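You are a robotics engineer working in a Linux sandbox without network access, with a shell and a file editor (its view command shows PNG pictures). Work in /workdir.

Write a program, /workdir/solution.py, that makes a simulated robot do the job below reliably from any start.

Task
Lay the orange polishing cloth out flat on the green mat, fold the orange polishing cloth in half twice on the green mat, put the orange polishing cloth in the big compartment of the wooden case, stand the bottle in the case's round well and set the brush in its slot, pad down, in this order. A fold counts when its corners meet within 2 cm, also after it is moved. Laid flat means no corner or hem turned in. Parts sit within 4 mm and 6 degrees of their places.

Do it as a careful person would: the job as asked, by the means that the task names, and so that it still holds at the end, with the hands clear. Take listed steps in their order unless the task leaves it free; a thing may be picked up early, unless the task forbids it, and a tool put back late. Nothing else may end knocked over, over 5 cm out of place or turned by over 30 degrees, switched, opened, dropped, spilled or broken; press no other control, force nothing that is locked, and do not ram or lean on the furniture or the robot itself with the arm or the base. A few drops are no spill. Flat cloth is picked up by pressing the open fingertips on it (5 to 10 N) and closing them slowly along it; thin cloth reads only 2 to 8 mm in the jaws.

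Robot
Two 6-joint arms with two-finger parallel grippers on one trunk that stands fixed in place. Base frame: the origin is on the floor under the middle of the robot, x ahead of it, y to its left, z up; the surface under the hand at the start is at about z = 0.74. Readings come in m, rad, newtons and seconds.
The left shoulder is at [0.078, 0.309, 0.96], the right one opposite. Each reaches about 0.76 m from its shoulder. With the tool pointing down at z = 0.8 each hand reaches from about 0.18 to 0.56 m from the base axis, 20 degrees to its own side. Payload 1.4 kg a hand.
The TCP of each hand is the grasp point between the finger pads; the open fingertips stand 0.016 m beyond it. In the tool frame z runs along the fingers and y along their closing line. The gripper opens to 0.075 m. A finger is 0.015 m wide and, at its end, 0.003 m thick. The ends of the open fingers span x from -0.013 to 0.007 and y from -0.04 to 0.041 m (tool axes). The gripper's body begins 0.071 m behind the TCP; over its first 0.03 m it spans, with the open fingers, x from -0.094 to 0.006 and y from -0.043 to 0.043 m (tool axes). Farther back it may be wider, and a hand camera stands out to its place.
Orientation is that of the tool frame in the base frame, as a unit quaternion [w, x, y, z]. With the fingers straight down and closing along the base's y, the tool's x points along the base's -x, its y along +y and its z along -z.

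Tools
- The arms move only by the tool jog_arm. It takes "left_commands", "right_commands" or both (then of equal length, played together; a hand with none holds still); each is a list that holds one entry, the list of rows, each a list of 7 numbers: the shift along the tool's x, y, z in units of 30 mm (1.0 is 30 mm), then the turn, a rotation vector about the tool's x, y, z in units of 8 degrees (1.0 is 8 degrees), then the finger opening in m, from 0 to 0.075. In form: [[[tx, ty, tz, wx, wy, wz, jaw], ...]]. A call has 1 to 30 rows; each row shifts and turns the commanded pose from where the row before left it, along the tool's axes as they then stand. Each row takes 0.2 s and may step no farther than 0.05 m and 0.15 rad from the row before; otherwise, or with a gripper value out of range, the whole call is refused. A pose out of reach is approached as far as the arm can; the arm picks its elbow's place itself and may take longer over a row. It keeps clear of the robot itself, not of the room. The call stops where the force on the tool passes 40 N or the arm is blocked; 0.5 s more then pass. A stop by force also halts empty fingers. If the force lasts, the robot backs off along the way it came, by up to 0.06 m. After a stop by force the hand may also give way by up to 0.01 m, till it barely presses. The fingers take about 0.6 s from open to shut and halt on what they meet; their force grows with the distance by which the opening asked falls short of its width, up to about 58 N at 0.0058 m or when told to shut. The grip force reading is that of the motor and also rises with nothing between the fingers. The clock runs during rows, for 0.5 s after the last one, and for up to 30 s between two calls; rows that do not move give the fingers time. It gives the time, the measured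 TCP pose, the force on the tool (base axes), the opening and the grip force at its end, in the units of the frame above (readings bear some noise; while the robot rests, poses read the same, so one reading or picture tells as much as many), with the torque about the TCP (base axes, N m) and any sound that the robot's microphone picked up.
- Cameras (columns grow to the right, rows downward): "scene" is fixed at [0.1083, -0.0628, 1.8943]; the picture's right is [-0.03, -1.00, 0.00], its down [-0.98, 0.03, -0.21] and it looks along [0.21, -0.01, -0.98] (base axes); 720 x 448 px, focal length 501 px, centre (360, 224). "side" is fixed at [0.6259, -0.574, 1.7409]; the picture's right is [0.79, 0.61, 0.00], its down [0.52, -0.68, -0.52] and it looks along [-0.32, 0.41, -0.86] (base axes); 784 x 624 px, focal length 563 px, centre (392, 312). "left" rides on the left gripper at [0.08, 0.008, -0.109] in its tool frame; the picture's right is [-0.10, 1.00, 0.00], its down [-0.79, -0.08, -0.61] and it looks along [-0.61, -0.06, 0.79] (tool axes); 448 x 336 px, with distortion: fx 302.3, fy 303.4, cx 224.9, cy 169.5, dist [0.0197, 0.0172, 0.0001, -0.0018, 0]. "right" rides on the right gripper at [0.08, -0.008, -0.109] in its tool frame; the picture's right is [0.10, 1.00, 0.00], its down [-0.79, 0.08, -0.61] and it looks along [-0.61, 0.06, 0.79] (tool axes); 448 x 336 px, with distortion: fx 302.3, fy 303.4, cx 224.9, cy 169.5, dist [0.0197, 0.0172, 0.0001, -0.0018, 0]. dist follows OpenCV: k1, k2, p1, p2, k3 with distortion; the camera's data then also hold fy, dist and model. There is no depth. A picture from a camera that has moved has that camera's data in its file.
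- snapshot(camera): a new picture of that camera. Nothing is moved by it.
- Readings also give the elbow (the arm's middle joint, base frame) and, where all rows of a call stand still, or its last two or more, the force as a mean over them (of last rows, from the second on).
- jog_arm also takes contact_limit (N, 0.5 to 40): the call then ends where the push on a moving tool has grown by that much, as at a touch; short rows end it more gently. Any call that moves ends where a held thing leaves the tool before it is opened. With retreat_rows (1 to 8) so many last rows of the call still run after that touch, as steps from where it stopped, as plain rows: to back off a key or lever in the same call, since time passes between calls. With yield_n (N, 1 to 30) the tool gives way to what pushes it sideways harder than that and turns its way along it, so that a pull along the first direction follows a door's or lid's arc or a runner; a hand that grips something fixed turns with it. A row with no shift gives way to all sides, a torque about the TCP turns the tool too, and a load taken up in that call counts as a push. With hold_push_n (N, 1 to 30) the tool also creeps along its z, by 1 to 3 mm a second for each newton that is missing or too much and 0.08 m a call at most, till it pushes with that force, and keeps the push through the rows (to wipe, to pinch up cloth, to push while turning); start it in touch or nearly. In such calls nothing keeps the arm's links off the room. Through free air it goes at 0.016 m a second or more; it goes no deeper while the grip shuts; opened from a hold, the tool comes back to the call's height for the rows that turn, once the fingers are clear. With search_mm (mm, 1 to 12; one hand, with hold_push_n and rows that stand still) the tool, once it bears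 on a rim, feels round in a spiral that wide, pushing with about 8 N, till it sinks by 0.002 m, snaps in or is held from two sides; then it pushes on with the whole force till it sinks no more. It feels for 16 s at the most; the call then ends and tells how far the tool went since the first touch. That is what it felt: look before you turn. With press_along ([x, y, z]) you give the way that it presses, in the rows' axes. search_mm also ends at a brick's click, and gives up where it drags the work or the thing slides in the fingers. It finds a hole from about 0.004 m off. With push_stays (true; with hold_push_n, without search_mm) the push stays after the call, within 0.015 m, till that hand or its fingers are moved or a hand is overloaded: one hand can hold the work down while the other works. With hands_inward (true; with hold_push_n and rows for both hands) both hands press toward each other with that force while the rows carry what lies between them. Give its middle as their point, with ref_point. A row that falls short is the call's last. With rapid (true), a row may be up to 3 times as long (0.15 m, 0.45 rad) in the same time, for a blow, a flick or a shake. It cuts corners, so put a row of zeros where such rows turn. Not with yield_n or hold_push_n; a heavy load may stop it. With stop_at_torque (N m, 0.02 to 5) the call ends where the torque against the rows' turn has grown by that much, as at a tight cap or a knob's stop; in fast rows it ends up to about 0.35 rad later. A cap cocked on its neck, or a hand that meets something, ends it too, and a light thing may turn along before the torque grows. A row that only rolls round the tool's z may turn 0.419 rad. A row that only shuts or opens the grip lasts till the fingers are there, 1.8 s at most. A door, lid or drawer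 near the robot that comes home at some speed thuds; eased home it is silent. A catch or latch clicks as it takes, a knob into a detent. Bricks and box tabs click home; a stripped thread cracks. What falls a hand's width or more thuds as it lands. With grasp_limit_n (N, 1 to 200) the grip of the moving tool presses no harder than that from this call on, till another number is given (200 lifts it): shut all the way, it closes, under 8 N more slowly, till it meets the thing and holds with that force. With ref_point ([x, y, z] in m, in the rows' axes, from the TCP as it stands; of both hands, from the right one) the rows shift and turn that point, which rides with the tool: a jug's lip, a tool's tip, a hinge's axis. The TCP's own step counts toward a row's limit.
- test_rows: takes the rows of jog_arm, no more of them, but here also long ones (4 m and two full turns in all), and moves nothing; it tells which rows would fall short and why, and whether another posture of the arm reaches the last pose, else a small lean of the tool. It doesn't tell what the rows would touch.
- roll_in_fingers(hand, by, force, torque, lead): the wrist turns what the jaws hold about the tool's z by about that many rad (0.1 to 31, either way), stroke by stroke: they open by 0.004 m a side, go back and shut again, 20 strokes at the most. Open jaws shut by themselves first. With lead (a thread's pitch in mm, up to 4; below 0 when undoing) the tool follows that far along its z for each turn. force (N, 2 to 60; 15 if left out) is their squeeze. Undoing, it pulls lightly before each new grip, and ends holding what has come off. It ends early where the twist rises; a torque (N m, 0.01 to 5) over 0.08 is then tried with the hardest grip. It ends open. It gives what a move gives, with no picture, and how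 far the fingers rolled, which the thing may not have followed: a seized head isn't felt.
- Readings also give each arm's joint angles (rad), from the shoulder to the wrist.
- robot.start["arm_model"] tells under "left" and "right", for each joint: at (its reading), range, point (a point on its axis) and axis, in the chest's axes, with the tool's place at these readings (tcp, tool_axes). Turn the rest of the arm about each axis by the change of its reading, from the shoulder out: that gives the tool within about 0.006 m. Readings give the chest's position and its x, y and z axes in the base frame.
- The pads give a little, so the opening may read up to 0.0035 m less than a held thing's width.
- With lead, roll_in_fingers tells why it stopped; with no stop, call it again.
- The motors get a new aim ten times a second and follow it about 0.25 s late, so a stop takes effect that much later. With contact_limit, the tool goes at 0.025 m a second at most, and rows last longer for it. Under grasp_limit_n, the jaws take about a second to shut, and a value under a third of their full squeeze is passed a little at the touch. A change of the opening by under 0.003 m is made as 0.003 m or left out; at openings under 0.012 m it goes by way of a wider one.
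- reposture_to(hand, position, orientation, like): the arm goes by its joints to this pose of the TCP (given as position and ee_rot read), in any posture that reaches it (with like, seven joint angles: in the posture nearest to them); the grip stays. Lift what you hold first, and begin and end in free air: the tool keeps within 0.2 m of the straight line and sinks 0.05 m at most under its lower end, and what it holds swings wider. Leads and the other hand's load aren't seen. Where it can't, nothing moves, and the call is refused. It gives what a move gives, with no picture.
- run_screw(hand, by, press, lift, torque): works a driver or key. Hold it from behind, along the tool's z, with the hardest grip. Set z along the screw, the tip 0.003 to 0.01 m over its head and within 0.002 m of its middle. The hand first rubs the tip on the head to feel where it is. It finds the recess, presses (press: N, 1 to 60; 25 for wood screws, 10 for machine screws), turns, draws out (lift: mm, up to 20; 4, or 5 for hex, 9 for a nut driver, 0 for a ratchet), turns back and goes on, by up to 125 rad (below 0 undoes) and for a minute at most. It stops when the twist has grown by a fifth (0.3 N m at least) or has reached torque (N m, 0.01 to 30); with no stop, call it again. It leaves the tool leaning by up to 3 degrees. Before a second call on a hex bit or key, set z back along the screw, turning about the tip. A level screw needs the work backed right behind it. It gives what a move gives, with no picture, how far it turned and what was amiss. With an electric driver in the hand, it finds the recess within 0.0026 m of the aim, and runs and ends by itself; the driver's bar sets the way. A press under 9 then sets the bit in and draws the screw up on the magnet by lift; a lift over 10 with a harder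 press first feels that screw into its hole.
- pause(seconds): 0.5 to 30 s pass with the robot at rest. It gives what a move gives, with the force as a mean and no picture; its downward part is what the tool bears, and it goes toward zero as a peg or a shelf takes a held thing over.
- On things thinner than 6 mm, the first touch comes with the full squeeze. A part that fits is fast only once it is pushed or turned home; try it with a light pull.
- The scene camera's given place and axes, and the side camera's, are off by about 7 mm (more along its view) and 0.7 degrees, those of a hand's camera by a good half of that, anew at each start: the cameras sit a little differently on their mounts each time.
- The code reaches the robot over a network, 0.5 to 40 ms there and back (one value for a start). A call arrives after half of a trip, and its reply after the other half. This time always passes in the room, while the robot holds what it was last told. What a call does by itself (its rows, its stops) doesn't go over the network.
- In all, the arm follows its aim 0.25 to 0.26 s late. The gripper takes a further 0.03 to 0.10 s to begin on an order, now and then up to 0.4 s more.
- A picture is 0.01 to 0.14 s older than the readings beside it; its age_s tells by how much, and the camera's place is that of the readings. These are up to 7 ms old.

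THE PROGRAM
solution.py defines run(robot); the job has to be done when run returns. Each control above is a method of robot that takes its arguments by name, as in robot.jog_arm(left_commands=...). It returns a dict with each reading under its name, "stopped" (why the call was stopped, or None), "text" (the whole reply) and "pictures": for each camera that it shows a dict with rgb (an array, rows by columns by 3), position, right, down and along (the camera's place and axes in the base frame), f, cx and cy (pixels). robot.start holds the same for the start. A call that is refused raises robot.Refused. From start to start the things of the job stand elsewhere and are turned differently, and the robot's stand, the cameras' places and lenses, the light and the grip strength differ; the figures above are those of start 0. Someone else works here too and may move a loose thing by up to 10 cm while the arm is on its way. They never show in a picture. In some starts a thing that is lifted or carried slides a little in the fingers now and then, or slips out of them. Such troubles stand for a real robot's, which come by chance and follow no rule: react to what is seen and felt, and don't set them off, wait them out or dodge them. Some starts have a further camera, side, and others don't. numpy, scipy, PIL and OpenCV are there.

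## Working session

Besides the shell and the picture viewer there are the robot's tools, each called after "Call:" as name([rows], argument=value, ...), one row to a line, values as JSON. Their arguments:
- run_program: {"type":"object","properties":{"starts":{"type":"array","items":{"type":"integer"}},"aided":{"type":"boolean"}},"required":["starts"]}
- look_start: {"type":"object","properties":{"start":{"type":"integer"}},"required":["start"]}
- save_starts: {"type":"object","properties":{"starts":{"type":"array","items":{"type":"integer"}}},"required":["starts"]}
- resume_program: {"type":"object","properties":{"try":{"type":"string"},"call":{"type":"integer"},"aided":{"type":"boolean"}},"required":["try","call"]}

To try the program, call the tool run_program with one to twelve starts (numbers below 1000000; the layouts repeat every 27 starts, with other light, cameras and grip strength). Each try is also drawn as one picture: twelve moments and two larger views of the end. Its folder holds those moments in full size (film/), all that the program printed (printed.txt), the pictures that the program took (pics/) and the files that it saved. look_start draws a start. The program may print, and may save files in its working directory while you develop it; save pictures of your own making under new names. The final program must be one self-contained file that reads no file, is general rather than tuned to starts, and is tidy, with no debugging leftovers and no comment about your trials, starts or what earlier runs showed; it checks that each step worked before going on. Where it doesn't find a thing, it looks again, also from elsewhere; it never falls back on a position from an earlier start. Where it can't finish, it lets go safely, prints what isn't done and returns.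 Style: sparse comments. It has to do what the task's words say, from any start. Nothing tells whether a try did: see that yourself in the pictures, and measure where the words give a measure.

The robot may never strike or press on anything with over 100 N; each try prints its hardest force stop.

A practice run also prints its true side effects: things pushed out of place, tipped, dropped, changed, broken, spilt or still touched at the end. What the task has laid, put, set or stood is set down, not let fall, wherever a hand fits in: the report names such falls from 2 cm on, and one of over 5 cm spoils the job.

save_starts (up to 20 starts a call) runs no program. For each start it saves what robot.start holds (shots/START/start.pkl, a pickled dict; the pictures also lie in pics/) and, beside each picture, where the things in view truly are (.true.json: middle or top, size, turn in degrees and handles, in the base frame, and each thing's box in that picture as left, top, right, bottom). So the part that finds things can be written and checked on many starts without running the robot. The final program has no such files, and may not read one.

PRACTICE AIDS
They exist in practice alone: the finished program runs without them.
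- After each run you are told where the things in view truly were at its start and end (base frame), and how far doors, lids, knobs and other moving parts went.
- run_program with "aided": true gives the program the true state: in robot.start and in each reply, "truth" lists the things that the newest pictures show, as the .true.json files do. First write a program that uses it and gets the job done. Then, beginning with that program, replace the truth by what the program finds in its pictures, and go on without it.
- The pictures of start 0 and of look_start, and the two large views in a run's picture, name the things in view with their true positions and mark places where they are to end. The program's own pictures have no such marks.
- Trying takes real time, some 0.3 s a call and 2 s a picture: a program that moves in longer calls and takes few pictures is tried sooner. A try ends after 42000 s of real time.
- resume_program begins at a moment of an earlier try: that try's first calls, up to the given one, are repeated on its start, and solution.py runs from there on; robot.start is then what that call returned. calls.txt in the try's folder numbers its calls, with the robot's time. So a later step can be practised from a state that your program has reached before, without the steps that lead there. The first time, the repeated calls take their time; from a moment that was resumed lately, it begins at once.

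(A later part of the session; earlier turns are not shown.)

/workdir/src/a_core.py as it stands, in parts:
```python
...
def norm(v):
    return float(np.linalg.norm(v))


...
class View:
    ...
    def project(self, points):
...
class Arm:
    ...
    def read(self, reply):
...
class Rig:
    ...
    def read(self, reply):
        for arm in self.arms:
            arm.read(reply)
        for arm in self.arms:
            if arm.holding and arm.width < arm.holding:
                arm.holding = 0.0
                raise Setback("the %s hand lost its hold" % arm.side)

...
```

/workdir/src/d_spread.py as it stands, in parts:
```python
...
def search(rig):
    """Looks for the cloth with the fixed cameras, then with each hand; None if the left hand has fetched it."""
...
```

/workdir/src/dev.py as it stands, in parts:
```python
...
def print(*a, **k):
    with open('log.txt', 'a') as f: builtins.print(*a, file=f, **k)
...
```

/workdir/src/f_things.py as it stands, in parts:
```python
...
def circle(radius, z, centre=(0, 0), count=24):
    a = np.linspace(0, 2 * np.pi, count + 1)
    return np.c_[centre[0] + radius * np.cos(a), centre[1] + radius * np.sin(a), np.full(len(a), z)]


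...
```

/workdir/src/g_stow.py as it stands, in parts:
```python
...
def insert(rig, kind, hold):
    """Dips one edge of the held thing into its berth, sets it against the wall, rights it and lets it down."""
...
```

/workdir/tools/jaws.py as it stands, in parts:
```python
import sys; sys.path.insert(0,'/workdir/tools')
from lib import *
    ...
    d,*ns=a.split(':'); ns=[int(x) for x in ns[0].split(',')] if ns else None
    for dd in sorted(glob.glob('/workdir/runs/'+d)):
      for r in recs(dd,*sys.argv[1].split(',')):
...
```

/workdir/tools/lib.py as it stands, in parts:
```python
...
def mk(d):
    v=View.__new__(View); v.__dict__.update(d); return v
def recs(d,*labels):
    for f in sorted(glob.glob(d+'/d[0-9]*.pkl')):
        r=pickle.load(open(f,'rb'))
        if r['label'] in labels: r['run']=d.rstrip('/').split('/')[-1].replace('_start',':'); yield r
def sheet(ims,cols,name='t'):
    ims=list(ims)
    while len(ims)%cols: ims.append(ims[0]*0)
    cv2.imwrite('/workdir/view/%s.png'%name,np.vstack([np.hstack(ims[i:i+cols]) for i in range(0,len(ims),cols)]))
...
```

View /workdir/view/t.png

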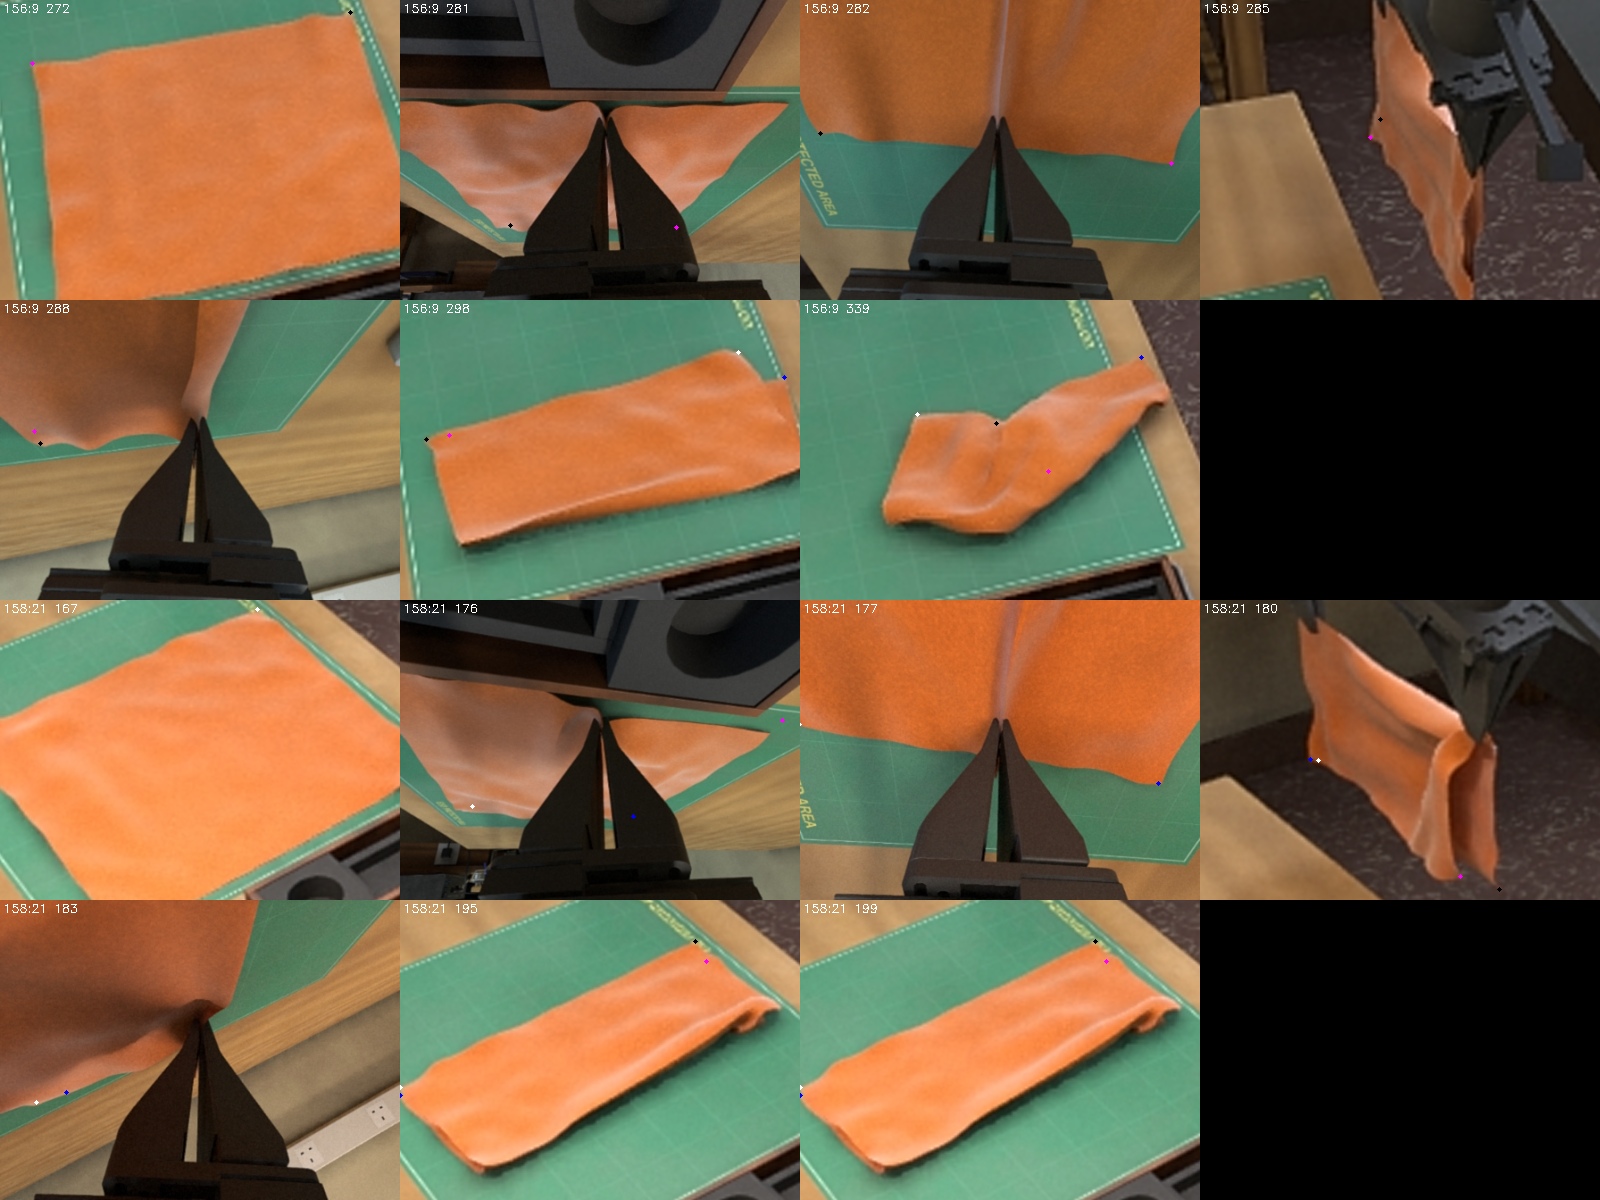

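```bash
cd /workdir && sed -n 1,110p src/old_fold.py
```

```text
# ---------------------------------------------------------------- folding and packing the cloth

STRIP, SQUARE = (SIDE / 2, SIDE), (SIDE / 2, SIDE / 2)


def unmoved(rig, arm, shape):
    """Whether the hand's camera still finds the cloth where the survey did."""
    view = rig.look(arm)
    cloth, bare = (view.sample(mask, shape.grid.points(0.004)) > 0.5 for mask in cloth_pixels(view))
    depth = ndi.distance_transform_edt(shape.mask) - ndi.distance_transform_edt(~shape.mask)
    depth *= shape.grid.step
    wrong = bare & (depth > 0.012) | cloth & (depth < -0.012) & (depth > -0.03)
    print('   unmoved', arm.side, int(wrong.sum() * shape.grid.step ** 2 * 1e6))  # DEV
    return wrong.sum() * shape.grid.step ** 2 < 0.0005


def gather(rig, shape, spots, yaw, ridge, gap, push, least=0.0, floor=0.0):
    """Pinches up a ridge of the cloth at each arm's spot; `yaw` is the cloth's own."""
    places = {arm: (xy, pinch_tool(rig, arm, xy, yaw + ridge, 0.3, least, rig.home(rig.other(arm))))
              for arm, xy in spots.items()}
    if any(R is None for _, R in places.values()):
        print('   no tool')  # DEV
        return False
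    for arm, (_, R) in places.items():
        arm.body = wrap(yaw - facing(R))
        print('   tool %s yaw %.2f tilt %.2f' % (arm.side, facing(R), np.arccos(-R[2, 2])))  # DEV
    if not hover(rig, places, gap) or not all(unmoved(rig, arm, shape) for arm in places):
        return False
    if pinch(rig, places, gap, push, floor, 8):
        return True
    iron(rig, places, gap)
    return False


def fold_once(rig, shape):
    """Both hands lift the cloth by its middle line and lay it down with one half on the other."""
    centre, yaw, _ = shape.misfit((SIDE, SIDE))
    spots = {arm: centre + arm.sign * way(yaw + np.pi / 2) * (SIDE / 2 - 0.014) for arm in rig.arms}
    if not gather(rig, shape, spots, yaw, np.pi / 2, GAP, 7.0, 0.15):
        return False
    say(rig, 'pinched1')  # DEV
    span, manner = SIDE - 0.022, dict(inward=0, speed=0.1, least=0.2)
    manner["across"] = rig.mat.local(centre)[1]
    sweep(rig, span, [(rig.mat.local(centre)[0], 0.125)], **manner)
    manner["across"] = -0.005
    sweep(rig, span, [(0.05, 0.125)], rest=3, **manner)
    say(rig, 'hang1', True)  # DEV
    sweep(rig, span, [(-0.01, 0.075), (-0.085, 0.012)], **manner)
    for arm in rig.arms:
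        arm.holding = 0.0
    rig.grip(rig.arms, 0.03, 3)
    sweep(rig, span, [(-0.105, 0.02), (-0.115, 0.07)], **manner)
    return True


def tunnel(rig, shape, xy, ridge):
    """Draws both layers of a hem up into an arch under which a finger fits."""
    arm = rig.left
    R = pinch_tool(rig, arm, xy, ridge, 0.3)
    if R is None or not hover(rig, {arm: (xy, R)}, OPEN) or not unmoved(rig, arm, shape):
        return False
    rig.move({arm: [tipped(xy, h, R) for h in (0.03, 0.008)]}, speed=0.12)
    rig.send({arm: [(arm.pressing(tipped(xy, 0, R), f), OPEN) for f in np.linspace(0, 18, 4)]})
    rig.grip([arm], 0.032, 7)
    return rig.move({arm: [tipped(xy, h, R) for h in (0.008, 0.05)]}, speed=0.12)


def scoop(rig, xy, ahead, depth, gap):
    """Slides the left hand's lower finger under an edge and shuts the hand on it."""
    arm, toe = rig.left, np.array([0, gap / 2 + 0.003, TIP])

    def pose(R, advance, height):
        return at(xy + advance * way(ahead), height) - R @ toe, R

    tools = [tool(ahead + np.pi / 2 + turn, tilt, -0.85) for turn in (0, 0.15, 0.3) for tilt in (0, 0.15, 0.3)]
    R = next((R for R in tools if min(arm.margin(pose(R, s, 0)) for s in (-0.012, depth)) > 0.1), None)
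    if R is None:
        print('   no scoop tool')  # DEV
        return False
    rig.swing({arm: pose(R, -0.012, 0.06)}, jaw=gap)
    rig.move({arm: [pose(R, -0.012, 0.012), pose(R, -0.01, 0.001)]}, speed=0.1, rest=1)
    keep(rig, 'scoop', [rig.look(arm)])  # DEV
    print('   toe', mm(arm.pose[0] + R @ toe - at(xy)), arm.force)  # DEV
    rig.move({arm: pose(R, depth, 0.001)}, speed=0.04, rest=1)
    keep(rig, 'scoop', [rig.look(arm)])  # DEV
    print('   toe', mm(arm.pose[0] + R @ toe - at(xy)), arm.force)  # DEV
    rig.grip([arm], 0, 3)
    keep(rig, 'scoop', [rig.look(arm)])  # DEV
    arm.holding = 0.0007 if arm.width > 0.0007 else 0.0
    return arm.width > 0.0015


def convey(rig, path, yaw, speed=0.12):
    """Takes the left fingertips through (xy, height, lean), the hand leaning to the left at least that much."""
    arm, poses = rig.left, []
    for xy, height, lean in path:
        out = arm.bearing(xy)
        options = [tipped(xy, height, rot(tilt * np.array([np.sin(out), -np.cos(out), 0])) @ tool(yaw, 0, -lean))
                   for tilt in np.arange(0, 1.0, 0.04)]
        poses.append(next((p for p in options if arm.margin(p) > 0.13), options[-1]))
    print('   convey', np.round([np.arccos(-R[2, 2]) for _, R in poses], 2))  # DEV
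    return rig.move({arm: poses}, speed=speed)


def fold_twice(rig, shape):
    """The left hand takes the strip's left end by its faces and lays it on the right end."""
    arm, mat = rig.left, rig.mat
    centre, yaw, _ = shape.misfit(STRIP)
```

```bash
cd /workdir && cat tools/lib.py && cat > tools/edges.py <<'E'
import sys; sys.path.insert(0,'/workdir/tools')
from lib import *
ims=[]
C=[(255,0,0),(255,255,255),(0,0,0),(255,0,255)]
for pat in sys.argv[2:]:
  for dd in sorted(glob.glob('/workdir/runs/'+pat)):
    for r in recs(dd,*sys.argv[1].split(','))[:1]:
        v=[mk(v) for v in r['views']][-1]
        if v.rgb.shape[0]!=336: continue
        im=v.rgb[...,::-1].copy(); P=v.project(r['own'])
        g=np.log(v.rgb.astype(np.float32).sum(2)+10)
        e=cv2.GaussianBlur(g,(0,0),1.0)-cv2.GaussianBlur(g,(0,0),5)
        e=cv2.cvtColor(np.clip(128+e*2000,0,255).astype(np.uint8),cv2.COLOR_GRAY2BGR)
        for x in (im,e):
            for p,c in zip(P,C): cv2.circle(x,tuple(int(x) for x in np.clip(p,-999,999)),2,c,-1)
        cv2.putText(im,'%s %d'%(r['run'],r['n']),(3,12),0,0.4,(255,255,255),1); ims+=[im,e]
sheet(ims[:12],4)
E
python3 tools/edges.py bay '149_*' '14[1-8]_*'
```

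```text
import pickle,glob
_s=''.join(open('/workdir/src/%s.py'%p).read() for p in 'a_core b_hands c_see d_spread e_fold f_things g_stow'.split())
exec(_s)
def mk(d):
    v=View.__new__(View); v.__dict__.update(d); return v
def recs(d,*labels):
    for f in sorted(glob.glob(d+'/d[0-9]*.pkl')):
        r=pickle.load(open(f,'rb'))
        if r['label'] in labels: r['run']=d.rstrip('/').split('/')[-1].replace('_start',':'); yield r
def sheet(ims,cols,name='t'):
    ims=list(ims)
    while len(ims)%cols: ims.append(ims[0]*0)
    cv2.imwrite('/workdir/view/%s.png'%name,np.vstack([np.hstack(ims[i:i+cols]) for i in range(0,len(ims),cols)]))
def mm(v): return np.round(np.asarray(v)*1000).astype(int).tolist()Traceback (most recent call last):
  File "/workdir/tools/edges.py", line 7, in <module>
    for r in recs(dd,*sys.argv[1].split(','))[:1]:
             ~~~~~~~~~~~~~~~~~~~~~~~~~~~~~~~~^^^^
TypeError: 'generator' object is not subscriptable
```

View /workdir/view/t.png

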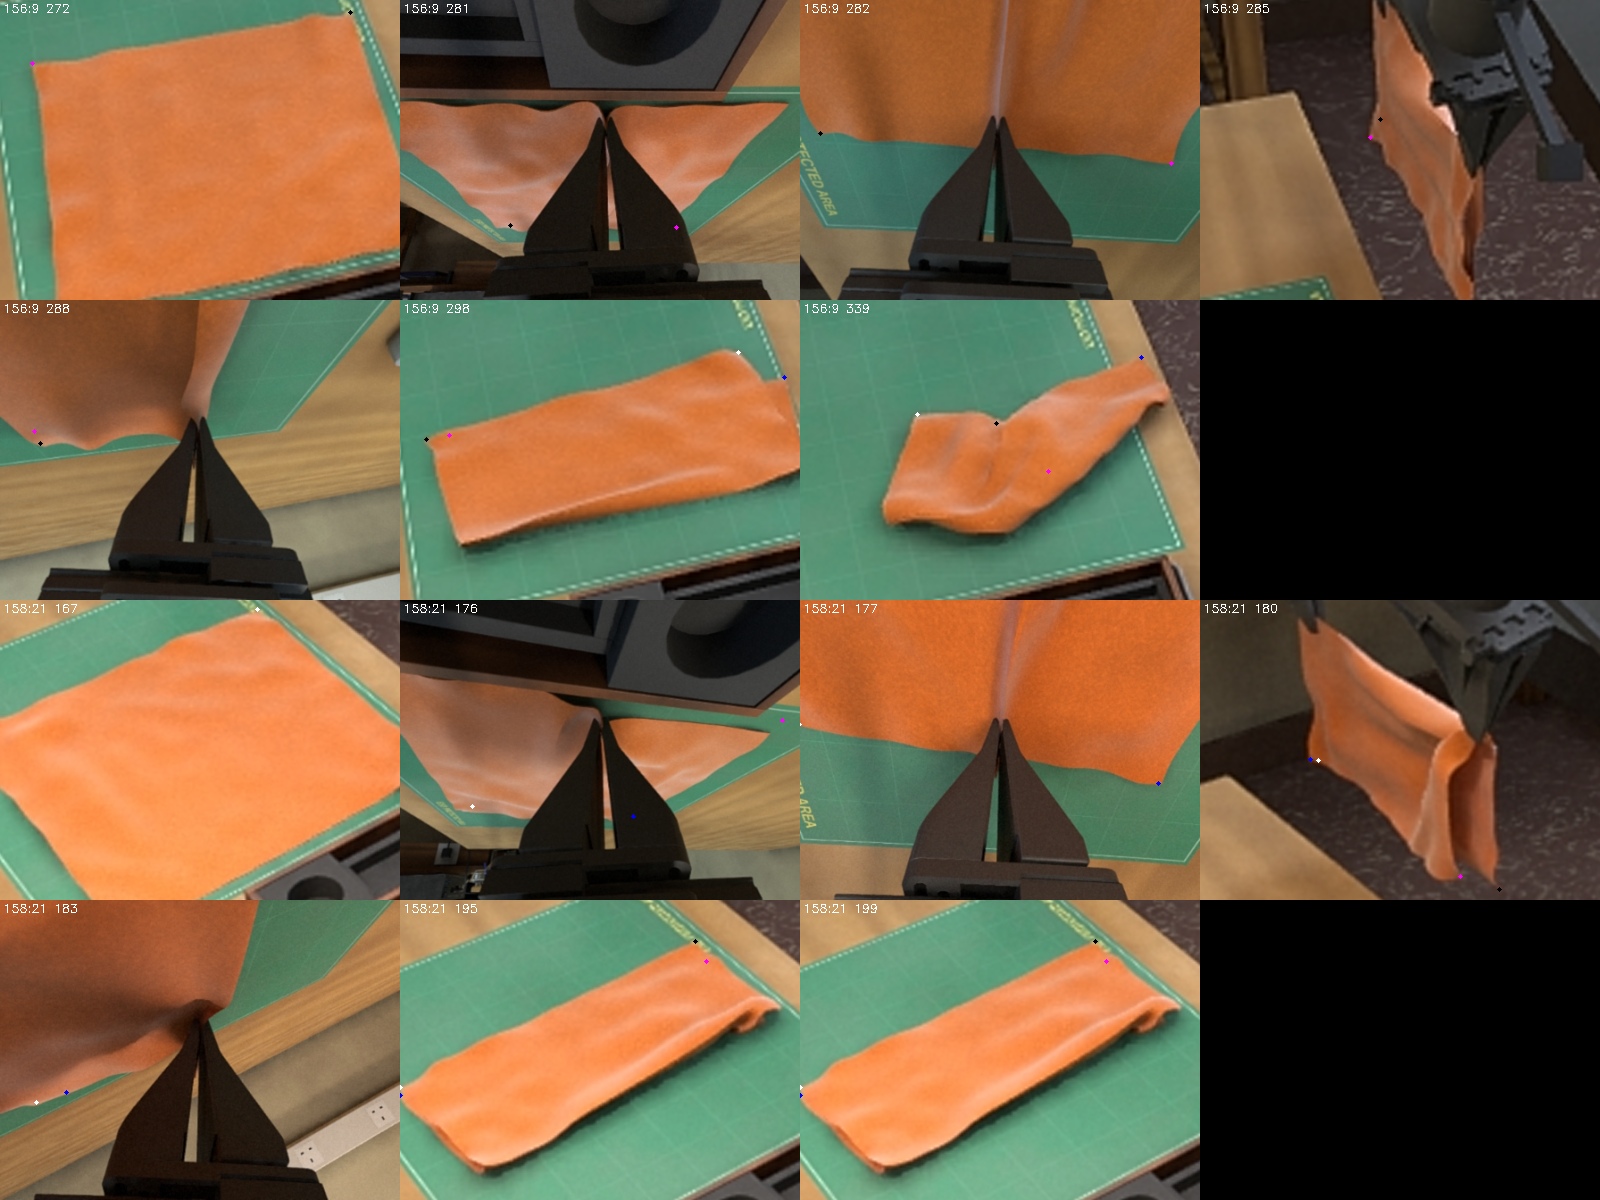

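```bash
cd /workdir && sed -i "s/for r in recs(dd,\*sys.argv\[1\].split(','))\[:1\]/for r in list(recs(dd,*sys.argv[1].split(',')))[:1]/" tools/edges.py && python3 tools/edges.py bay '149_*' '14[1-8]_*' && echo ok
```

```text
ok
```

View /workdir/view/t.png

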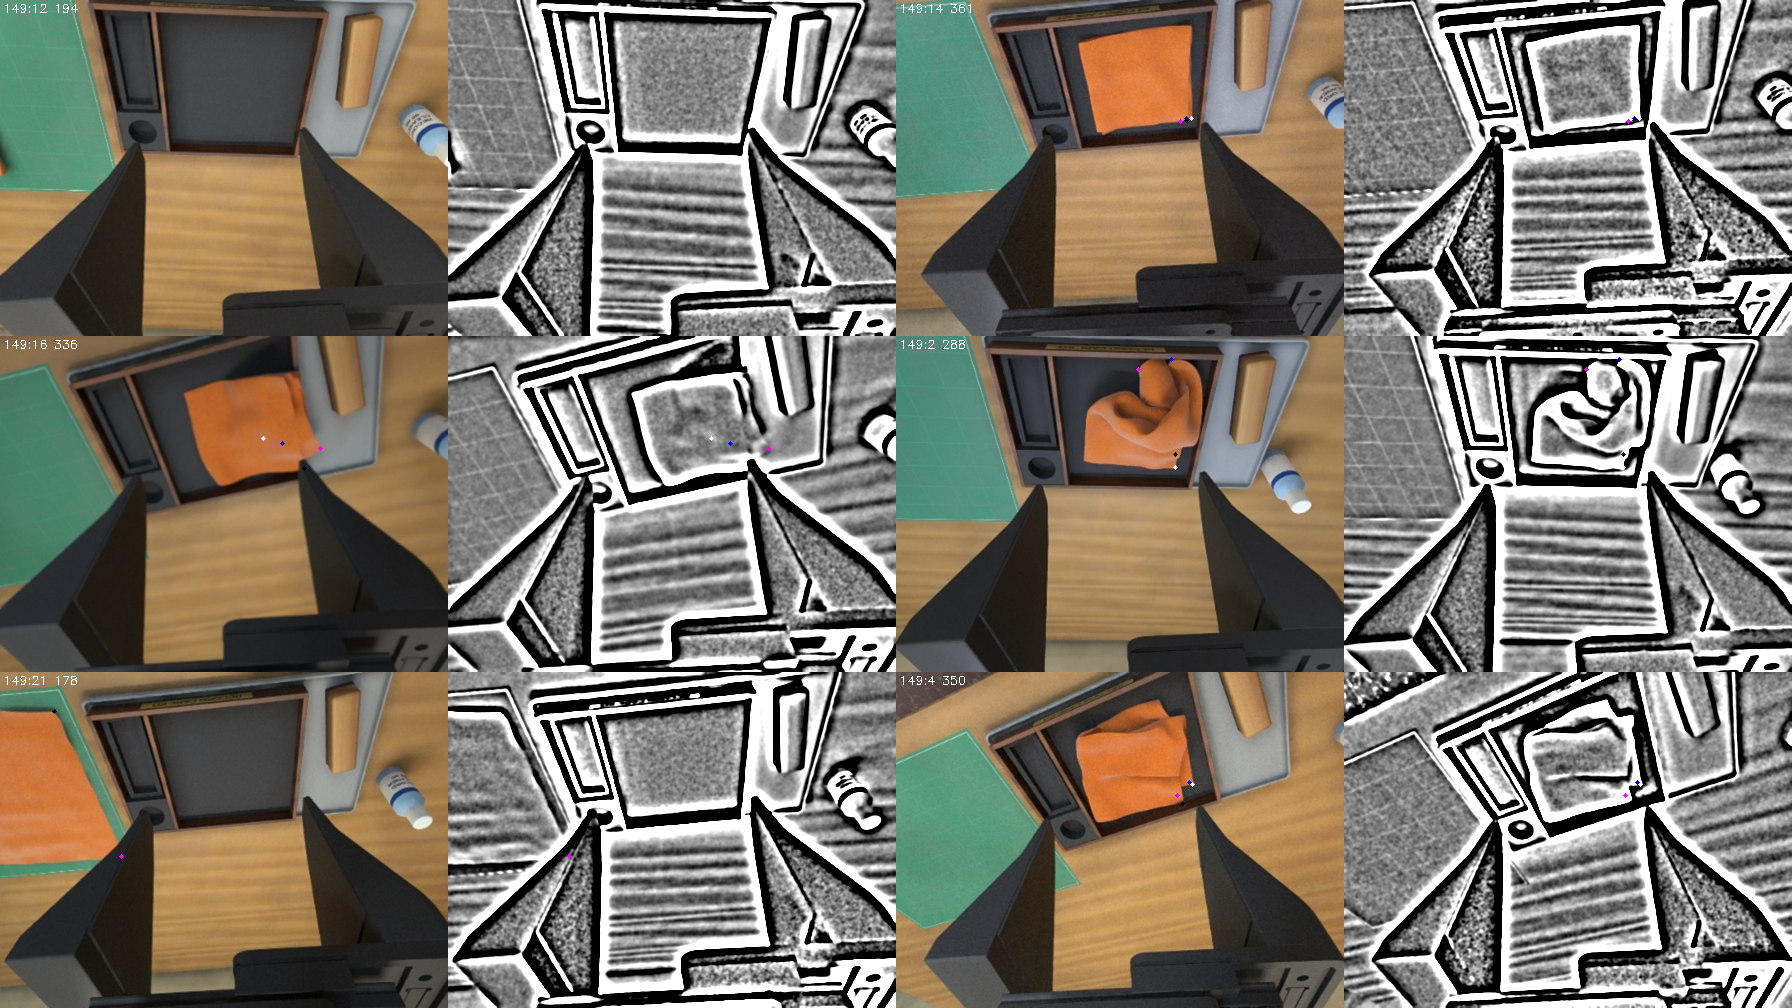

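```bash
cd /workdir && cat > tools/f2.py <<'E'
import sys,re,glob,numpy as np
def P(l): return np.array(eval(re.search(r'\[\[.*?\]\]',l).group(0)))
for pat in sys.argv[1:]:
  for d in sorted(glob.glob('/workdir/runs/'+pat)):
    try: L=open(d+'/log.txt').read().split('\n')
    except: continue
    g1='?'; s=''
    for l in L:
        if '] fold_once' in l:
            c=P(l); o=np.argsort(c[:,0]); g1='%s%s'%((c[o[0]]-c[o[1]])[:2].tolist(),(c[o[2]]-c[o[3]])[:2].tolist())
        if '] begun' in l: wl=re.search(r'w \[(\d+)',l).group(1)
        if '] shut ' in l and 'tilt' not in l: c=P(l); s='L%s shut %s'%(wl,str(c[:,0].tolist()+c[:,1].tolist()).replace(' ',''))
        if '] arch' in l: o=np.argsort(P(l)[:,0]); s+=' R'+re.search(r'(\d+)\]$',l).group(1)
        if '] hang2' in l: c=P(l)[o]; s+=' hang z%s y%s'%(str(c[:,2].tolist()).replace(' ',''),str((c[:,1]-c[0,1]).tolist()).replace(' ',''))
        if '] down2' in l or '] fold_twice' in l and 'hang' in s:
            c=P(l)[o][:,:2]; c=(c-c[0])@np.array([[.697,-.717],[.717,.697]])
            gap=np.linalg.norm(c[:,None]-c,axis=2).max()
            if 'down2' in l: s+=' dn %d'%gap
            else: print(d.split('/')[-1].replace('_start',':'),g1.replace(' ',''),s,'END %d'%gap,'a%s c%s'%tuple(str(np.round(x).astype(int).tolist()).replace(' ','') for x in c[1:].T)); s=''
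E
python3 tools/f2.py '13[2-9]_*' '14*' '15*'
```

```text
132:8 [-7,-6][-8,-7] L15 shut [36,6,-30,-6,10,17,12,29] R19 hang z[-35,57,55,5] y[0,-101,-80,-35] dn 97 END 97 a[97,92,51] c[5,25,71]
133:5 [-3,-4][-6,-11] L23 shut [54,52,-53,-54,5,5,-5,1] R29 hang z[69,68,72,63] y[0,4,0,2] dn 12 END 12 a[0,8,-1] c[0,-5,3]
134:0 ? L19 shut [9,8,-13,-15,26,31,22,23] R19 hang z[33,-10,30,1] y[0,84,13,68] dn 132 END 134 a[-42,-2,-59] c[101,8,121]
137:0 ?  hang z[58,22,50,51] y[0,35,15,14] dn 55 END 53 a[-38,-5,-3] c[39,16,16]
139:8 ?  hang z[50,62,52,37] y[0,-5,8,-6] dn 36 END 36 a[5,1,-31] c[9,11,17]
140:5 ?  hang z[75,65,93,81] y[0,16,30,-5] dn 43 END 43 a[-9,35,9] c[11,9,-9]
141:0 ? L19 shut [53,54,-58,-62,12,17,-1,0] R27 hang z[72,67,71,66] y[0,7,1,0] dn 10 END 10 a[-1,6,-2] c[4,-2,-2]
142:1 ? L23 shut [63,48,-54,-57,8,4,-8,-7] R78 hang z[56,72,86,82] y[0,-24,-42,-47] dn 53 END 53 a[40,43,38] c[-25,-32,-39]
143:8 ? L22 shut [69,64,-62,-63,3,4,-2,-6] R25 hang z[70,67,75,62] y[0,8,-1,1] dn 16 END 16 a[-1,9,-3] c[6,-6,-1]
144:0 ? L19 shut [44,43,-44,-44,17,24,24,27] R27 hang z[60,57,59,60] y[0,7,11,16] dn 12 END 11 a[1,3,6] c[1,11,9]
145:8 ? L15 shut [46,45,-38,-34,24,20,19,19] R25 hang z[52,57,51,30] y[0,3,19,30] dn 35 END 39 a[2,-7,-26] c[4,14,29]
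148:20 [-12,-6][-1,6] L15 shut [21,36,-27,-37,21,24,18,20] R19 hang z[-47,61,44,1] y[0,-93,-97,-52] dn 192 END 193 a[109,99,191] c[-103,-112,-32]
149:12 [-17,-20][-5,-10] L18 shut [47,56,-54,-49,11,6,3,6] R24 hang z[63,63,49,64] y[0,24,5,-3] dn 29 END 28 a[-1,-13,3] c[25,5,-3]
149:12 [-4,-4][-9,-11] L18 shut [33,58,-34,-56,14,0,20,17] R24 hang z[32,59,65,32] y[0,1,5,1] dn 29 END 27 a[26,25,1] c[-10,-2,1]
149:14 [-2,7][-1,-2] L26 shut [57,62,-51,-56,0,4,-1,-1] R26 hang z[67,80,76,62] y[0,-4,4,7] dn 14 END 14 a[7,14,-1] c[-3,0,2]
149:16 [-4,-4][-1,-1] L19 shut [39,41,-65,-60,18,17,11,7] R30 hang z[54,75,78,53] y[0,3,-9,5] dn 36 END 37 a[15,34,3] c[3,-17,3]
149:2 [-7,-3][-13,-10] L70 shut [24,37,-30,-41,22,21,7,6] R22 hang z[34,57,58,29] y[0,-7,-2,-4] dn 29 END 29 a[26,22,0] c[-14,-5,-4]
149:2 [-1,8][-1,-12] L19 shut [48,48,-52,-52,12,10,1,5] R24 hang z[52,59,60,54] y[0,-9,-8,-2] dn 12 END 12 a[2,11,4] c[-5,-7,-1]
149:4 [-10,-8][-4,-41] L23 shut [55,61,-46,-45,13,17,10,19] R26 hang z[55,52,60,44] y[0,8,-15,21] dn 43 END 44 a[1,18,-5] c[6,-21,16]
149:9 [-28,37][-17,-1] L20 shut [51,47,-72,-77,4,-1,-6,5] R26 hang z[52,91,79,66] y[0,-25,14,12] dn 49 END 50 a[38,31,22] c[-32,10,0]
149:9 [-10,39][-2,20] L20 shut [39,37,-76,-90,14,14,-8,-10] R26 hang z[44,58,91,79] y[0,-38,-30,-6] dn 57 END 57 a[7,49,37] c[-34,-29,-5]
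156:9 [-27,40][-17,1] L20 shut [38,40,-65,-60,8,9,6,15] R61 hang z[-35,75,1,59] y[0,-134,-54,-88] dn 178 END 182 a[133,139,114] c[-124,-4,-65]
```

```bash
cd /workdir && grep -h "tool \|pinched1" runs/15[678]_*/log.txt | cut -c1-60; grep -c "meet the other arm" runs/14[1-9]*/log.txt runs/15*/log.txt | grep -v ":0"; cat tools/dry2.py; cat tools/dry3.py | head -50; cat tools/lg.sh
```

```text
   tool left -1.46 0.40
   tool right -1.61 0.00
[282 503s] pinched1 open 0.86 top 24 [[105,168,2],[-113,165,
   tool left -1.57 0.35
   tool right -1.57 0.05
[505 918s] pinched1 open 0.87 top 25 [[-114,-96,1],[-117,159
   tool left -1.28 0.45
   tool right -1.58 0.10
[177 276s] pinched1 open 0.86 top 25 [[91,-97,7],[-122,-80,1
runs/149_start12/log.txt:4
runs/149_start4/log.txt:3
runs/157_start4/log.txt:7
runs/158_start21/log.txt:1
exec(open('/workdir/tools/dry0.py').read())
import time
class S2:
    grid=Grid([0.5,0],0.5,0.01); bare=np.zeros((101,101),bool)
def survey(*a): return S2
for m in MATS:
    out=[]
    for hs in ('right','left'):
        rig=setup(m); rig.edge=-0.185; h=getattr(rig,hs); f=rig.other(h); t0=time.time()
        rig.swing({h:reach(rig,h,rig.mat.point(0,0),0.02,h.bearing(m),0.3)}); cur.clear(); h.body=0.0
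        trail(rig,h,0.27); say(rig,'t')
        al=unit([np.interp(m[0],(0.5,0.575),(0.42,0.42 if h.sign>0 else 0.1)),0.9*h.sign])
        ok=''.join('+' if pinch_tool(rig,f,tip(h)[:2]-al*(d-0.035),heading(al)) is not None else '-' for d in (0.2,0.23,0.26,0.29,0.32))
        xy=tip(h)[:2]-al*0.25; R=pinch_tool(rig,f,xy,heading(al)); f.body=wrap(heading(al)-facing(R)); rig.swing({f:tipped(xy,0.015,R)}); cur.clear()
        lay_away(rig,np.pi/2); say(rig,'a'); let_go(rig,[h]); peer(rig,h,rig.mat.point(0,lane(rig))); ph=mm(tip(h)[2]); say(rig,'p')
        xy=rig.mat.point(-0.04,lane(rig)); R=pinch_tool(rig,h,xy,-h.sign*np.pi/4); h.body=wrap(-facing(R)); rig.swing({h:tipped(xy,0.015,R)}); cur.clear()
        lay_flat(rig); say(rig,'rel')
        builtins.print(m,hs[0],ok,ph,' '.join('%s %.2f/%d%s'%(w.strip()[:2],min(a,b),1000*c,'' if d else '!') for w,a,b,c,d in log),'%.0fs'%(time.time()-t0))
exec(open('/workdir/tools/dry0.py').read())
def Shape(*a,**k): return last[-1]
def checkpoint(*a): pass
def own(r): return np.zeros((4,3))
rb.n=0
for a in sys.argv[1:]: exec(a)
class Sh(Sh):
    def __init__(s,c,yaw,size): super().__init__(c,yaw,size); s.size=np.array(size)
    def box(s): return {k:s.c+rot([0,0,s.yaw])[:2,:2]@(np.array(k)*s.size/2) for k in ((1, 1), (-1, 1), (-1, -1), (1, -1))},0
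_n=nearest; dev={'left':0,'right':0}; devs=[]
def nearest(rig,arm,xy,h,R,*a,**k):
    p=_n(rig,arm,xy,h,R,*a,**k); dev[arm.side]=max(dev[arm.side],norm(rotvec(p[1]@R.T))); return p
_s=say
def say(rig,w):
    if cur: devs.append('%.1f,%.1f'%(dev['left'],dev['right']))
    dev.update(left=0,right=0); _s(rig,w)
for m in sorted(MATS):
    rig=setup(np.array(m)); rig.edge=-0.185; devs.clear()
    fold_once(rig,Sh(corner_goal(rig,0,(0,0)),0,FLAT)); say(rig,'e1'); release(rig,rig.arms); cur.clear()
    x,y=np.clip(rig.mat.local([0.45, CY]), (-0.024, -0.05), (0.0, 0.12))
    fold_twice(rig,Sh(rig.mat.point(x+0.012,y-0.03),0,STRIP)); say(rig,'e2'); c=tip(rig.right)[:2]-0.09*way(TURN); release(rig,rig.arms); cur.clear()
    pack(rig,Sh(c,TURN,SQUARE)); say(rig,'pk')
    builtins.print(m,' '.join('%s %s%s%s%s'%(w.strip()[:2],v,' %.2f'%min(a,b)+'LR'[int(b<a)] if min(a,b)<0.08 else '','/%d'%(1000*c) if c<0.015 else '','' if d else '!') for (w,a,b,c,d),v in zip(log,devs)),[n for n in notes if 'MUST' in n and 'layers' not in n])
#!/bin/bash
cd /workdir; for d in $(ls -d runs/* | tail -$1); do echo $d; grep -v "unmoved\|   tool\|apart\|${2:-zzzz}" $d/log.txt | cut -c1-170; done
```

```bash
cd /workdir && cat src/d_spread.py
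```

```text
# ---------------------------------------------------------------- spreading the cloth

HEM = 0.008
ONE_LAYER = 0.0025


def survey(rig, arms=()):
    views = rig.overview() + [rig.look(arm) for arm in arms]
    shape = Shape(views, Grid(rig.mat.point(0, -0.1), 0.48, 0.0015), rig.obstacles)
    keep(rig, 'survey', views)  # DEV
    return shape


def search(rig):
    """Looks for the cloth with the fixed cameras, then with each hand; None if the left hand has fetched it."""
    spots = ((rig.right, (0, -0.3)), (rig.right, (-0.15, -0.1)), (rig.right, (0.15, -0.4)), (rig.left, (-0.15, 0.1)),
             (rig.left, (0.15, 0.2)), (rig.left, (0, 0.5)))
    shape = survey(rig)
    if shape.area < 0.003 and fetch(rig):
        return None
    for arm, spot in spots:
        if shape.area > 0.001:
            return shape
        xy = rig.mat.point(*spot)
        shape = Shape([inspect(rig, arm, at(xy), 0.25)], Grid(xy, 0.3, 0.0015), rig.obstacles)
        rig.park()
    raise Failed("the cloth is not to be seen")


def lane(rig):
    """Where across the mat both arms work best."""
    return np.clip(-rig.mat.centre[1], -0.035, 0.035)


def inside(xy, inward, closing, gap):
    """The spot nearest to a corner at which both open fingertips stand on the cloth."""
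    sides = [way(heading(inward) + turn) for turn in (-np.pi / 4, np.pi / 4)]
    return xy + sum(u * (HEM + 0.003 * abs(cross(u, closing)) + gap / 2 * abs(u @ closing)) for u in sides)


def closer(rig, arm, xy, inward, within=0.015):
    """The corner near `xy` as the hand's camera shows it, or None if there is no cloth there."""
    view = rig.look(arm)
    close = Shape([view], Grid(xy, 0.09, 0.0007), rig.obstacles)
    keep(rig, 'close', [view], xy=xy, corner=True)  # DEV
    if close.area < 0.001 or np.linalg.norm(close.ring - xy, axis=1).min() > 0.04:
        return None
    for c in close.corners:
        if norm(c.xy - xy) < within and c.known > 0.5 and c.blunt < 0.01:
            return c.xy, c.inward
    return close.ring[np.argmin(np.linalg.norm(close.ring - xy, axis=1))], inward


def take(rig, corners, gap=GAP, slack=0.7, single=False):
    """Each arm pinches its corner (xy, inward, turn), the ridge being turned from the corner's middle line."""
    depth = dict.fromkeys(corners, 0.0)

    def places(arms):
        found = {}
        for arm in arms:
            xy, inward, turn = corners[arm]
            xy, ridge = xy + depth[arm] * inward, heading(inward) + turn
            R = pinch_tool(rig, arm, inside(xy, inward, way(ridge + np.pi / 2), gap), ridge, slack,
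                           0.3 * (len(corners) - 1))
            if R is None:
                print('   no tool', arm.side, mm(xy - rig.mat.centre))  # DEV
                return None
            found[arm] = inside(xy, inward, R[:2, 1], gap), R
            arm.body = wrap(heading(inward) - facing(R))
        return found

    corners = dict(corners)
    for attempt in range(3):
        arms = [arm for arm in corners if not arm.holding]
        plan = places(arms)
        if plan is None or not hover(rig, {arm: ((xy + corners[arm][0]) / 2, R) for arm, (xy, R) in plan.items()}, gap):
            return False
        for arm in arms:
            seen = closer(rig, arm, *corners[arm][:2])
            if seen is None:
                print('   not there')  # DEV
                return False
            corners[arm] = (*seen, corners[arm][2])
        plan = places(arms)
        if plan is None:
            return False
        if pinch(rig, plan, gap) is None:
            return False
        for arm in arms: d = np.linalg.norm(_data[-1]['own'][:, :2] - corners[arm][0], axis=1); print('   take', arm.side, mm(corners[arm][0] - rig.mat.centre), 'c%d miss %d' % (d.argmin(), 1000 * d.min()), 'body %.1f tilt %.2f gap %d' % (arm.body, np.arccos(-plan[arm][1][2, 2]), gap * 1000), 'w %d' % (arm.width * 1e4))  # DEV
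        again = [arm for arm in arms if not arm.holding or single and attempt < 2 and arm.width > ONE_LAYER]
        if not again:
            return True
        gap = min(gap + 0.01 * any(not arm.holding for arm in again), 0.06)
        for arm in again:
            depth[arm] += 0.02 * bool(arm.holding)
        let_go(rig, again, gap)
    return False


def release(rig, arms):
    let_go(rig, arms)
    rig.park(*arms)


def put_down(rig):
    """Lowers whatever cloth the hands hold to the mat before they let go."""
    arms = [arm for arm in rig.arms if arm.holding]
    if arms:
        middle = np.mean([tip(arm)[:2] for arm in arms], 0)
        shift = rig.mat.point(*np.clip(rig.mat.local(middle), (-0.08, -0.3), (0.1, 0.08))) - middle
        carry(rig, {arm: [[*(tip(arm)[:2] + shift), height, facing(arm.aim[1])] for height in (tip(arm)[2], 0.015)]
                    for arm in arms})
    release(rig, rig.arms)


def trail(rig, arm, length):
    """Lets the cloth hang from one hand and draws it out on the table, its tail towards the other arm."""
    mat, s = rig.mat, arm.sign
    start = mat.point(-0.09, -0.12 * s + (s < 0) * 0.03)
    start[1] = np.clip(start[1], -0.18, 0.06)
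    along = unit([np.interp(mat.centre[0], (0.5, 0.575), (0.42, 0.42 if s > 0 else 0.1)), 0.9 * s])
    yaw = heading(-along) - arm.body
    carry(rig, {arm: [[*(tip(arm)[:2] + start) / 2, 0.28, yaw], [*start, 0.35, yaw]]}, rest=2)
    carry(rig, {arm: [[*(start + along * 0.12), length - 0.04, yaw],
                      [*(start + along * (length + 0.07)), 0.035 + 0.015 * s, yaw]]}, speed=0.15, least=0.45, skew=0.6)


def sweep(rig, span, path, inward, **options):
    """Takes both hands abreast through waypoints (x on the mat, height)."""
    paths = {arm: [[*rig.mat.point(x, lane(rig) + arm.sign * span / 2), height, -arm.sign * inward - arm.body]
                   for x, height in path] for arm in rig.arms}

    def room(leaning):
        return min(apart({arm: reach(rig, arm, w[:2], w[2], w[3], *leaning) for arm, w in zip(paths, stop)})
                   for stop in zip(*paths.values()))

    leanings = (0.4, 0), (0.45, 0.4), (0.5, 0.8), (0.7, 0.4), (0.8, 0.8)
    least, skew = next((leaning for leaning in leanings if room(leaning) > 0.025), None) or max(leanings, key=room)
    carry(rig, paths, least=least, skew=skew, **options)


def between(rig):
    return norm((tip(rig.left) - tip(rig.right))[:2])


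def hang(rig, span, x, inward):
    sweep(rig, min(between(rig), span), [(0.0, 0.22)], inward)
    sweep(rig, span, [(x, 0.225)], inward, rest=2)
    say(rig, '  hang %.3f of %.3f' % (between(rig), span))  # DEV


def lay_away(rig, inward):
    """Draws the cloth down on the mat away from the robot, which brings its lowest corners to the front."""
    span = between(rig) + 0.012
    hang(rig, span, -0.14, inward)
    sweep(rig, span, [(-0.05, 0.165), (0.085, 0.015)], inward, speed=0.15)


def lay_flat(rig):
    """Draws the cloth towards the robot till its near hem hangs over the table's edge, where it falls open."""
    span, inward = min(between(rig) + 0.02, 0.238), np.pi / 4
    hang(rig, span, 0.12, inward)
    sweep(rig, span, [(0.02, 0.165), (-0.08, 0.08)], inward, speed=0.15)
    sweep(rig, span, [(-0.12, 0.05), (rig.edge, 0.04), (rig.edge - 0.01, 0.015)], inward, speed=0.15)
    shape = survey(rig, rig.arms)
    lying = np.where(shape.mask, rig.mat.local(shape.grid.xy)[..., 0] - rig.edge, 0).max(0)
    say(rig, '  lying %d' % (1e3 * np.median(lying[lying > 0]) if lying.any() else 0))  # DEV
    if (lying > 0.66 * SIDE).sum() <= (lying > 0).sum() / 2:
        lay_away(rig, inward)
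    release(rig, rig.arms)


def draw_up(rig, shape):
    """Drags the cloth by its far corners from the table's edge to the middle of the mat."""
    corners = shape.box()[0]
    half = np.array([SIDE, min(norm(corners[1, 1] - corners[1, -1]) + 0.008, SIDE)]) / 2
    if half[1] > 0.08:
        drag_corners(rig, corners, half, (1, 1), (1, -1))
    return survey(rig)


def corner_goal(rig, half, key):
    centre = np.interp(rig.mat.centre[0], (0.53, 0.57), (-0.007, -0.015)), lane(rig)
    return rig.mat.point(*(centre + (half + 0.002) * np.array(key)))


def drag_corners(rig, corners, half, *keys):
    stroke(rig, {arm: (corners[key] - 0.014 * np.array(key), corner_goal(rig, half, key) - 0.014 * np.array(key), 3.0)
                 for arm, key in zip(rig.arms, keys)})


def first_hold(rig, shape, tried):
    for c, arm in product(shape.corners, (rig.right, rig.left)):
        fresh = all(norm(c.xy - xy) > 0.015 for xy in tried)
        if fresh and c.known > 0.5 and pinch_tool(rig, arm, c.xy + 0.03 * c.inward, heading(c.inward)) is not None:
            tried.append(c.xy)
            return take(rig, {arm: (c.xy, c.inward, 0)}, 0.042)
    tried.clear()
    return False


def take_top(rig, arms, xy, floor=0.0):
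    """Pinches the cloth away from its rim, where the upper layer comes up alone."""
    for arm in arms:
        pose = reach(rig, arm, xy, floor, arm.bearing(xy), 0.1)
        if arm.margin(pose) > 0.05 and pose[1][2, 2] < -0.7:
            arm.body = 0.0
            rig.swing({arm: reach(rig, arm, xy, 0.09, arm.bearing(xy), np.arccos(-pose[1][2, 2]))}, jaw=0.04)
            return pinch(rig, {arm: (xy, pose[1])}, 0.04, 5.0, floor + 0.003, 0.02)
    return False


def take_tail(rig, holder):
    """The free hand takes the corner that is farthest from the other one's hold."""
    length = 0.27
    for _ in range(3):
        trail(rig, holder, length)
        shape, grip = survey(rig), tip(holder)[:2]
        must(shape.area > 0.001, "the cloth is hidden")
        far = np.linalg.norm(shape.ring - grip, axis=1)
        say(rig, 'trail %s far %.3f' % (holder.side, far.max()))  # DEV
        if far.max() < 0.17:
            break
        tails = [(c.xy, c.inward) for c in shape.corners if norm(c.xy - grip) > far.max() - 0.03]
        xy, inward = tails[0] if tails else (shape.ring[np.argmax(far)], shape.inward[np.argmax(far)])
        if take(rig, {rig.other(holder): (xy, inward, 0)}, 0.04):
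            return True
        release(rig, [rig.other(holder)])
        length = np.clip(far.max() - 0.015, 0.19, 0.3)
    return False


def open_out(rig, holder):
    """The holder changes over to a corner next to the other hand's; the cloth is then laid down by these two."""
    lay_away(rig, np.pi / 2)
    holder, free = rig.other(holder), holder
    let_go(rig, [free])
    peer(rig, free, rig.mat.point(0, lane(rig)))
    shape, grip = survey(rig, [free]), tip(holder)[:2]
    say(rig, 'folded')  # DEV
    print('   corners', [(mm(c.xy - rig.mat.centre), mm(norm(c.xy - grip)), round(float(c.cost), 1), round(float(max(u @ unit(grip - c.xy) for u in c.sides)), 2), 'T' if np.linalg.norm(own(rig)[:, :2] - c.xy, axis=1).min() < 0.01 else '') for c in shape.corners[:3]])  # DEV
    c = next((c for c in shape.corners if 0.14 < norm(c.xy - grip) < 0.26 and c.xy[0] < grip[0] - 0.07), None)
    if c and take(rig, {free: (c.xy, c.inward, np.pi / 4 * np.sign(cross(c.inward, grip - c.xy)))}, single=True):
        lay_flat(rig)


def peer(rig, arm, xy):
    """Turns the hand's camera on this place from the arm's own side, clear of the other hand."""
    for tilt in (0.0, 0.15, 0.3, 0.45):
        R = tool(arm.bearing(xy) - 0.5 * arm.sign, tilt)
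        pose = at(xy) - R @ (arm.lens + 0.33 * unit([-0.6, 0, 0.8])), R
        if arm.margin(pose) > 0.05 and clear(rig, pose) and apart({arm: pose, rig.other(arm): rig.other(arm).aim}) > 0.04:
            return rig.swing({arm: pose})
    return rig.park(arm)


def stretch(rig, shape):
    """Drags the corners, two opposite ones at a time, to where those of the flat cloth belong."""
    done, misfits = None, []
    for _ in range(4):
        misfits.append(shape.misfit(FLAT)[2])
        corners, _ = shape.box()
        moves = {key: corner_goal(rig, SIDE / 2, key) - xy for key, xy in corners.items()}
        say(rig, '  stretch misfit %d moves %d' % (1000 * shape.misfit(FLAT, 0.004)[2], 1000 * max(map(norm, moves.values()))))  # DEV
        if done and is_flat(rig, shape) or len(misfits) > 2 and misfits[-1] > 0.6 * misfits[-3]:
            break
        done = -done if done else max((1, -1), key=lambda k: moves[-k, 1] @ [-k, 1] + moves[k, -1] @ [k, -1])
        drag_corners(rig, corners, SIDE / 2, (-done, 1), (done, -1))
        shape = survey(rig)
        must(shape.area > 0.5 * SIDE ** 2, "the cloth has been rumpled")
    return shape


def is_flat(rig, shape):
    centre, yaw, misfit = shape.misfit(FLAT, rig.curl)
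    return (misfit < 0.0065 and abs(yaw - rig.mat.yaw) < 0.12 and abs(rig.mat.local(centre)[1] - lane(rig)) < 0.02
            and (np.abs(rig.mat.local(shape.ring)) < MAT_HALF).all())


def relay(rig, shape, turn_over=False):
    """Takes a half spread cloth by its near edge and lays it anew."""
    corners, _ = shape.box()
    ahead = heading(corners[-1, 1] - corners[-1, -1]) - np.pi / 2
    say(rig, 'relay %d' % turn_over)  # DEV
    taken = take(rig, {arm: (corners[-1, arm.sign], way(ahead - arm.sign * np.pi / 4), -arm.sign * np.pi / 4)
                       for arm in rig.arms}, slack=0.6)
    if taken and turn_over:
        lay_away(rig, np.pi / 4)
        release(rig, rig.arms)
    elif taken:
        lay_flat(rig)
    return taken


def spread(rig, layered):
    """Works the cloth open till it lies flat. If it keeps tucking a corner under, it is turned over."""
    tried, relays, trails = [], 0, 0
    for _ in range(60):
        try:
            holder = next((arm for arm in rig.arms if arm.holding), None)
            if holder and trails < 3:
                release(rig, [rig.other(holder)])
                relays, trails = 0, trails + 1
                layered = not take_tail(rig, holder)
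                if not layered:
                    open_out(rig, holder)
                    continue
            put_down(rig)
            trails, shape = 0, search(rig)
            if shape is None:
                continue
            local = rig.mat.local(shape.ring)
            hung = local[:, 0].min() < rig.edge + 0.008 and np.abs(local[:, 1]).max() < 0.25
            if hung:
                say(rig, 'over1')  # DEV
                shape = draw_up(rig, shape)
                must(shape.area > 0.001, "the cloth is hidden")
            say(rig, 'free area %.2f stray %d' % (shape.area / SIDE ** 2, 1000 * shape.box()[1]))  # DEV
            if shape.area > 0.9 * SIDE ** 2 and shape.box()[1] < 0.02:
                shape = stretch(rig, shape)
            if is_flat(rig, shape):
                return shape
            if hung and shape.misfit(FLAT, 0.02)[2] < 0.0065:
                rig.curl, relays = min(rig.curl + 0.0015, 0.012), 0
                relay(rig, shape, turn_over=True)
            elif shape.area > 0.6 * SIDE ** 2 and relays < 2 + 2 * (shape.area > 0.92 * SIDE ** 2):
                relays += 1 if relay(rig, shape, hung and relays == 2) else 2
            elif not (layered and take_top(rig, rig.arms[::-1], shape.deepest())):
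                release(rig, rig.arms)
                layered = not first_hold(rig, survey(rig) if layered else shape, tried)
        except Setback as setback:
            print("Trying again:", setback)
    raise Failed("the cloth would not lie flat")
```

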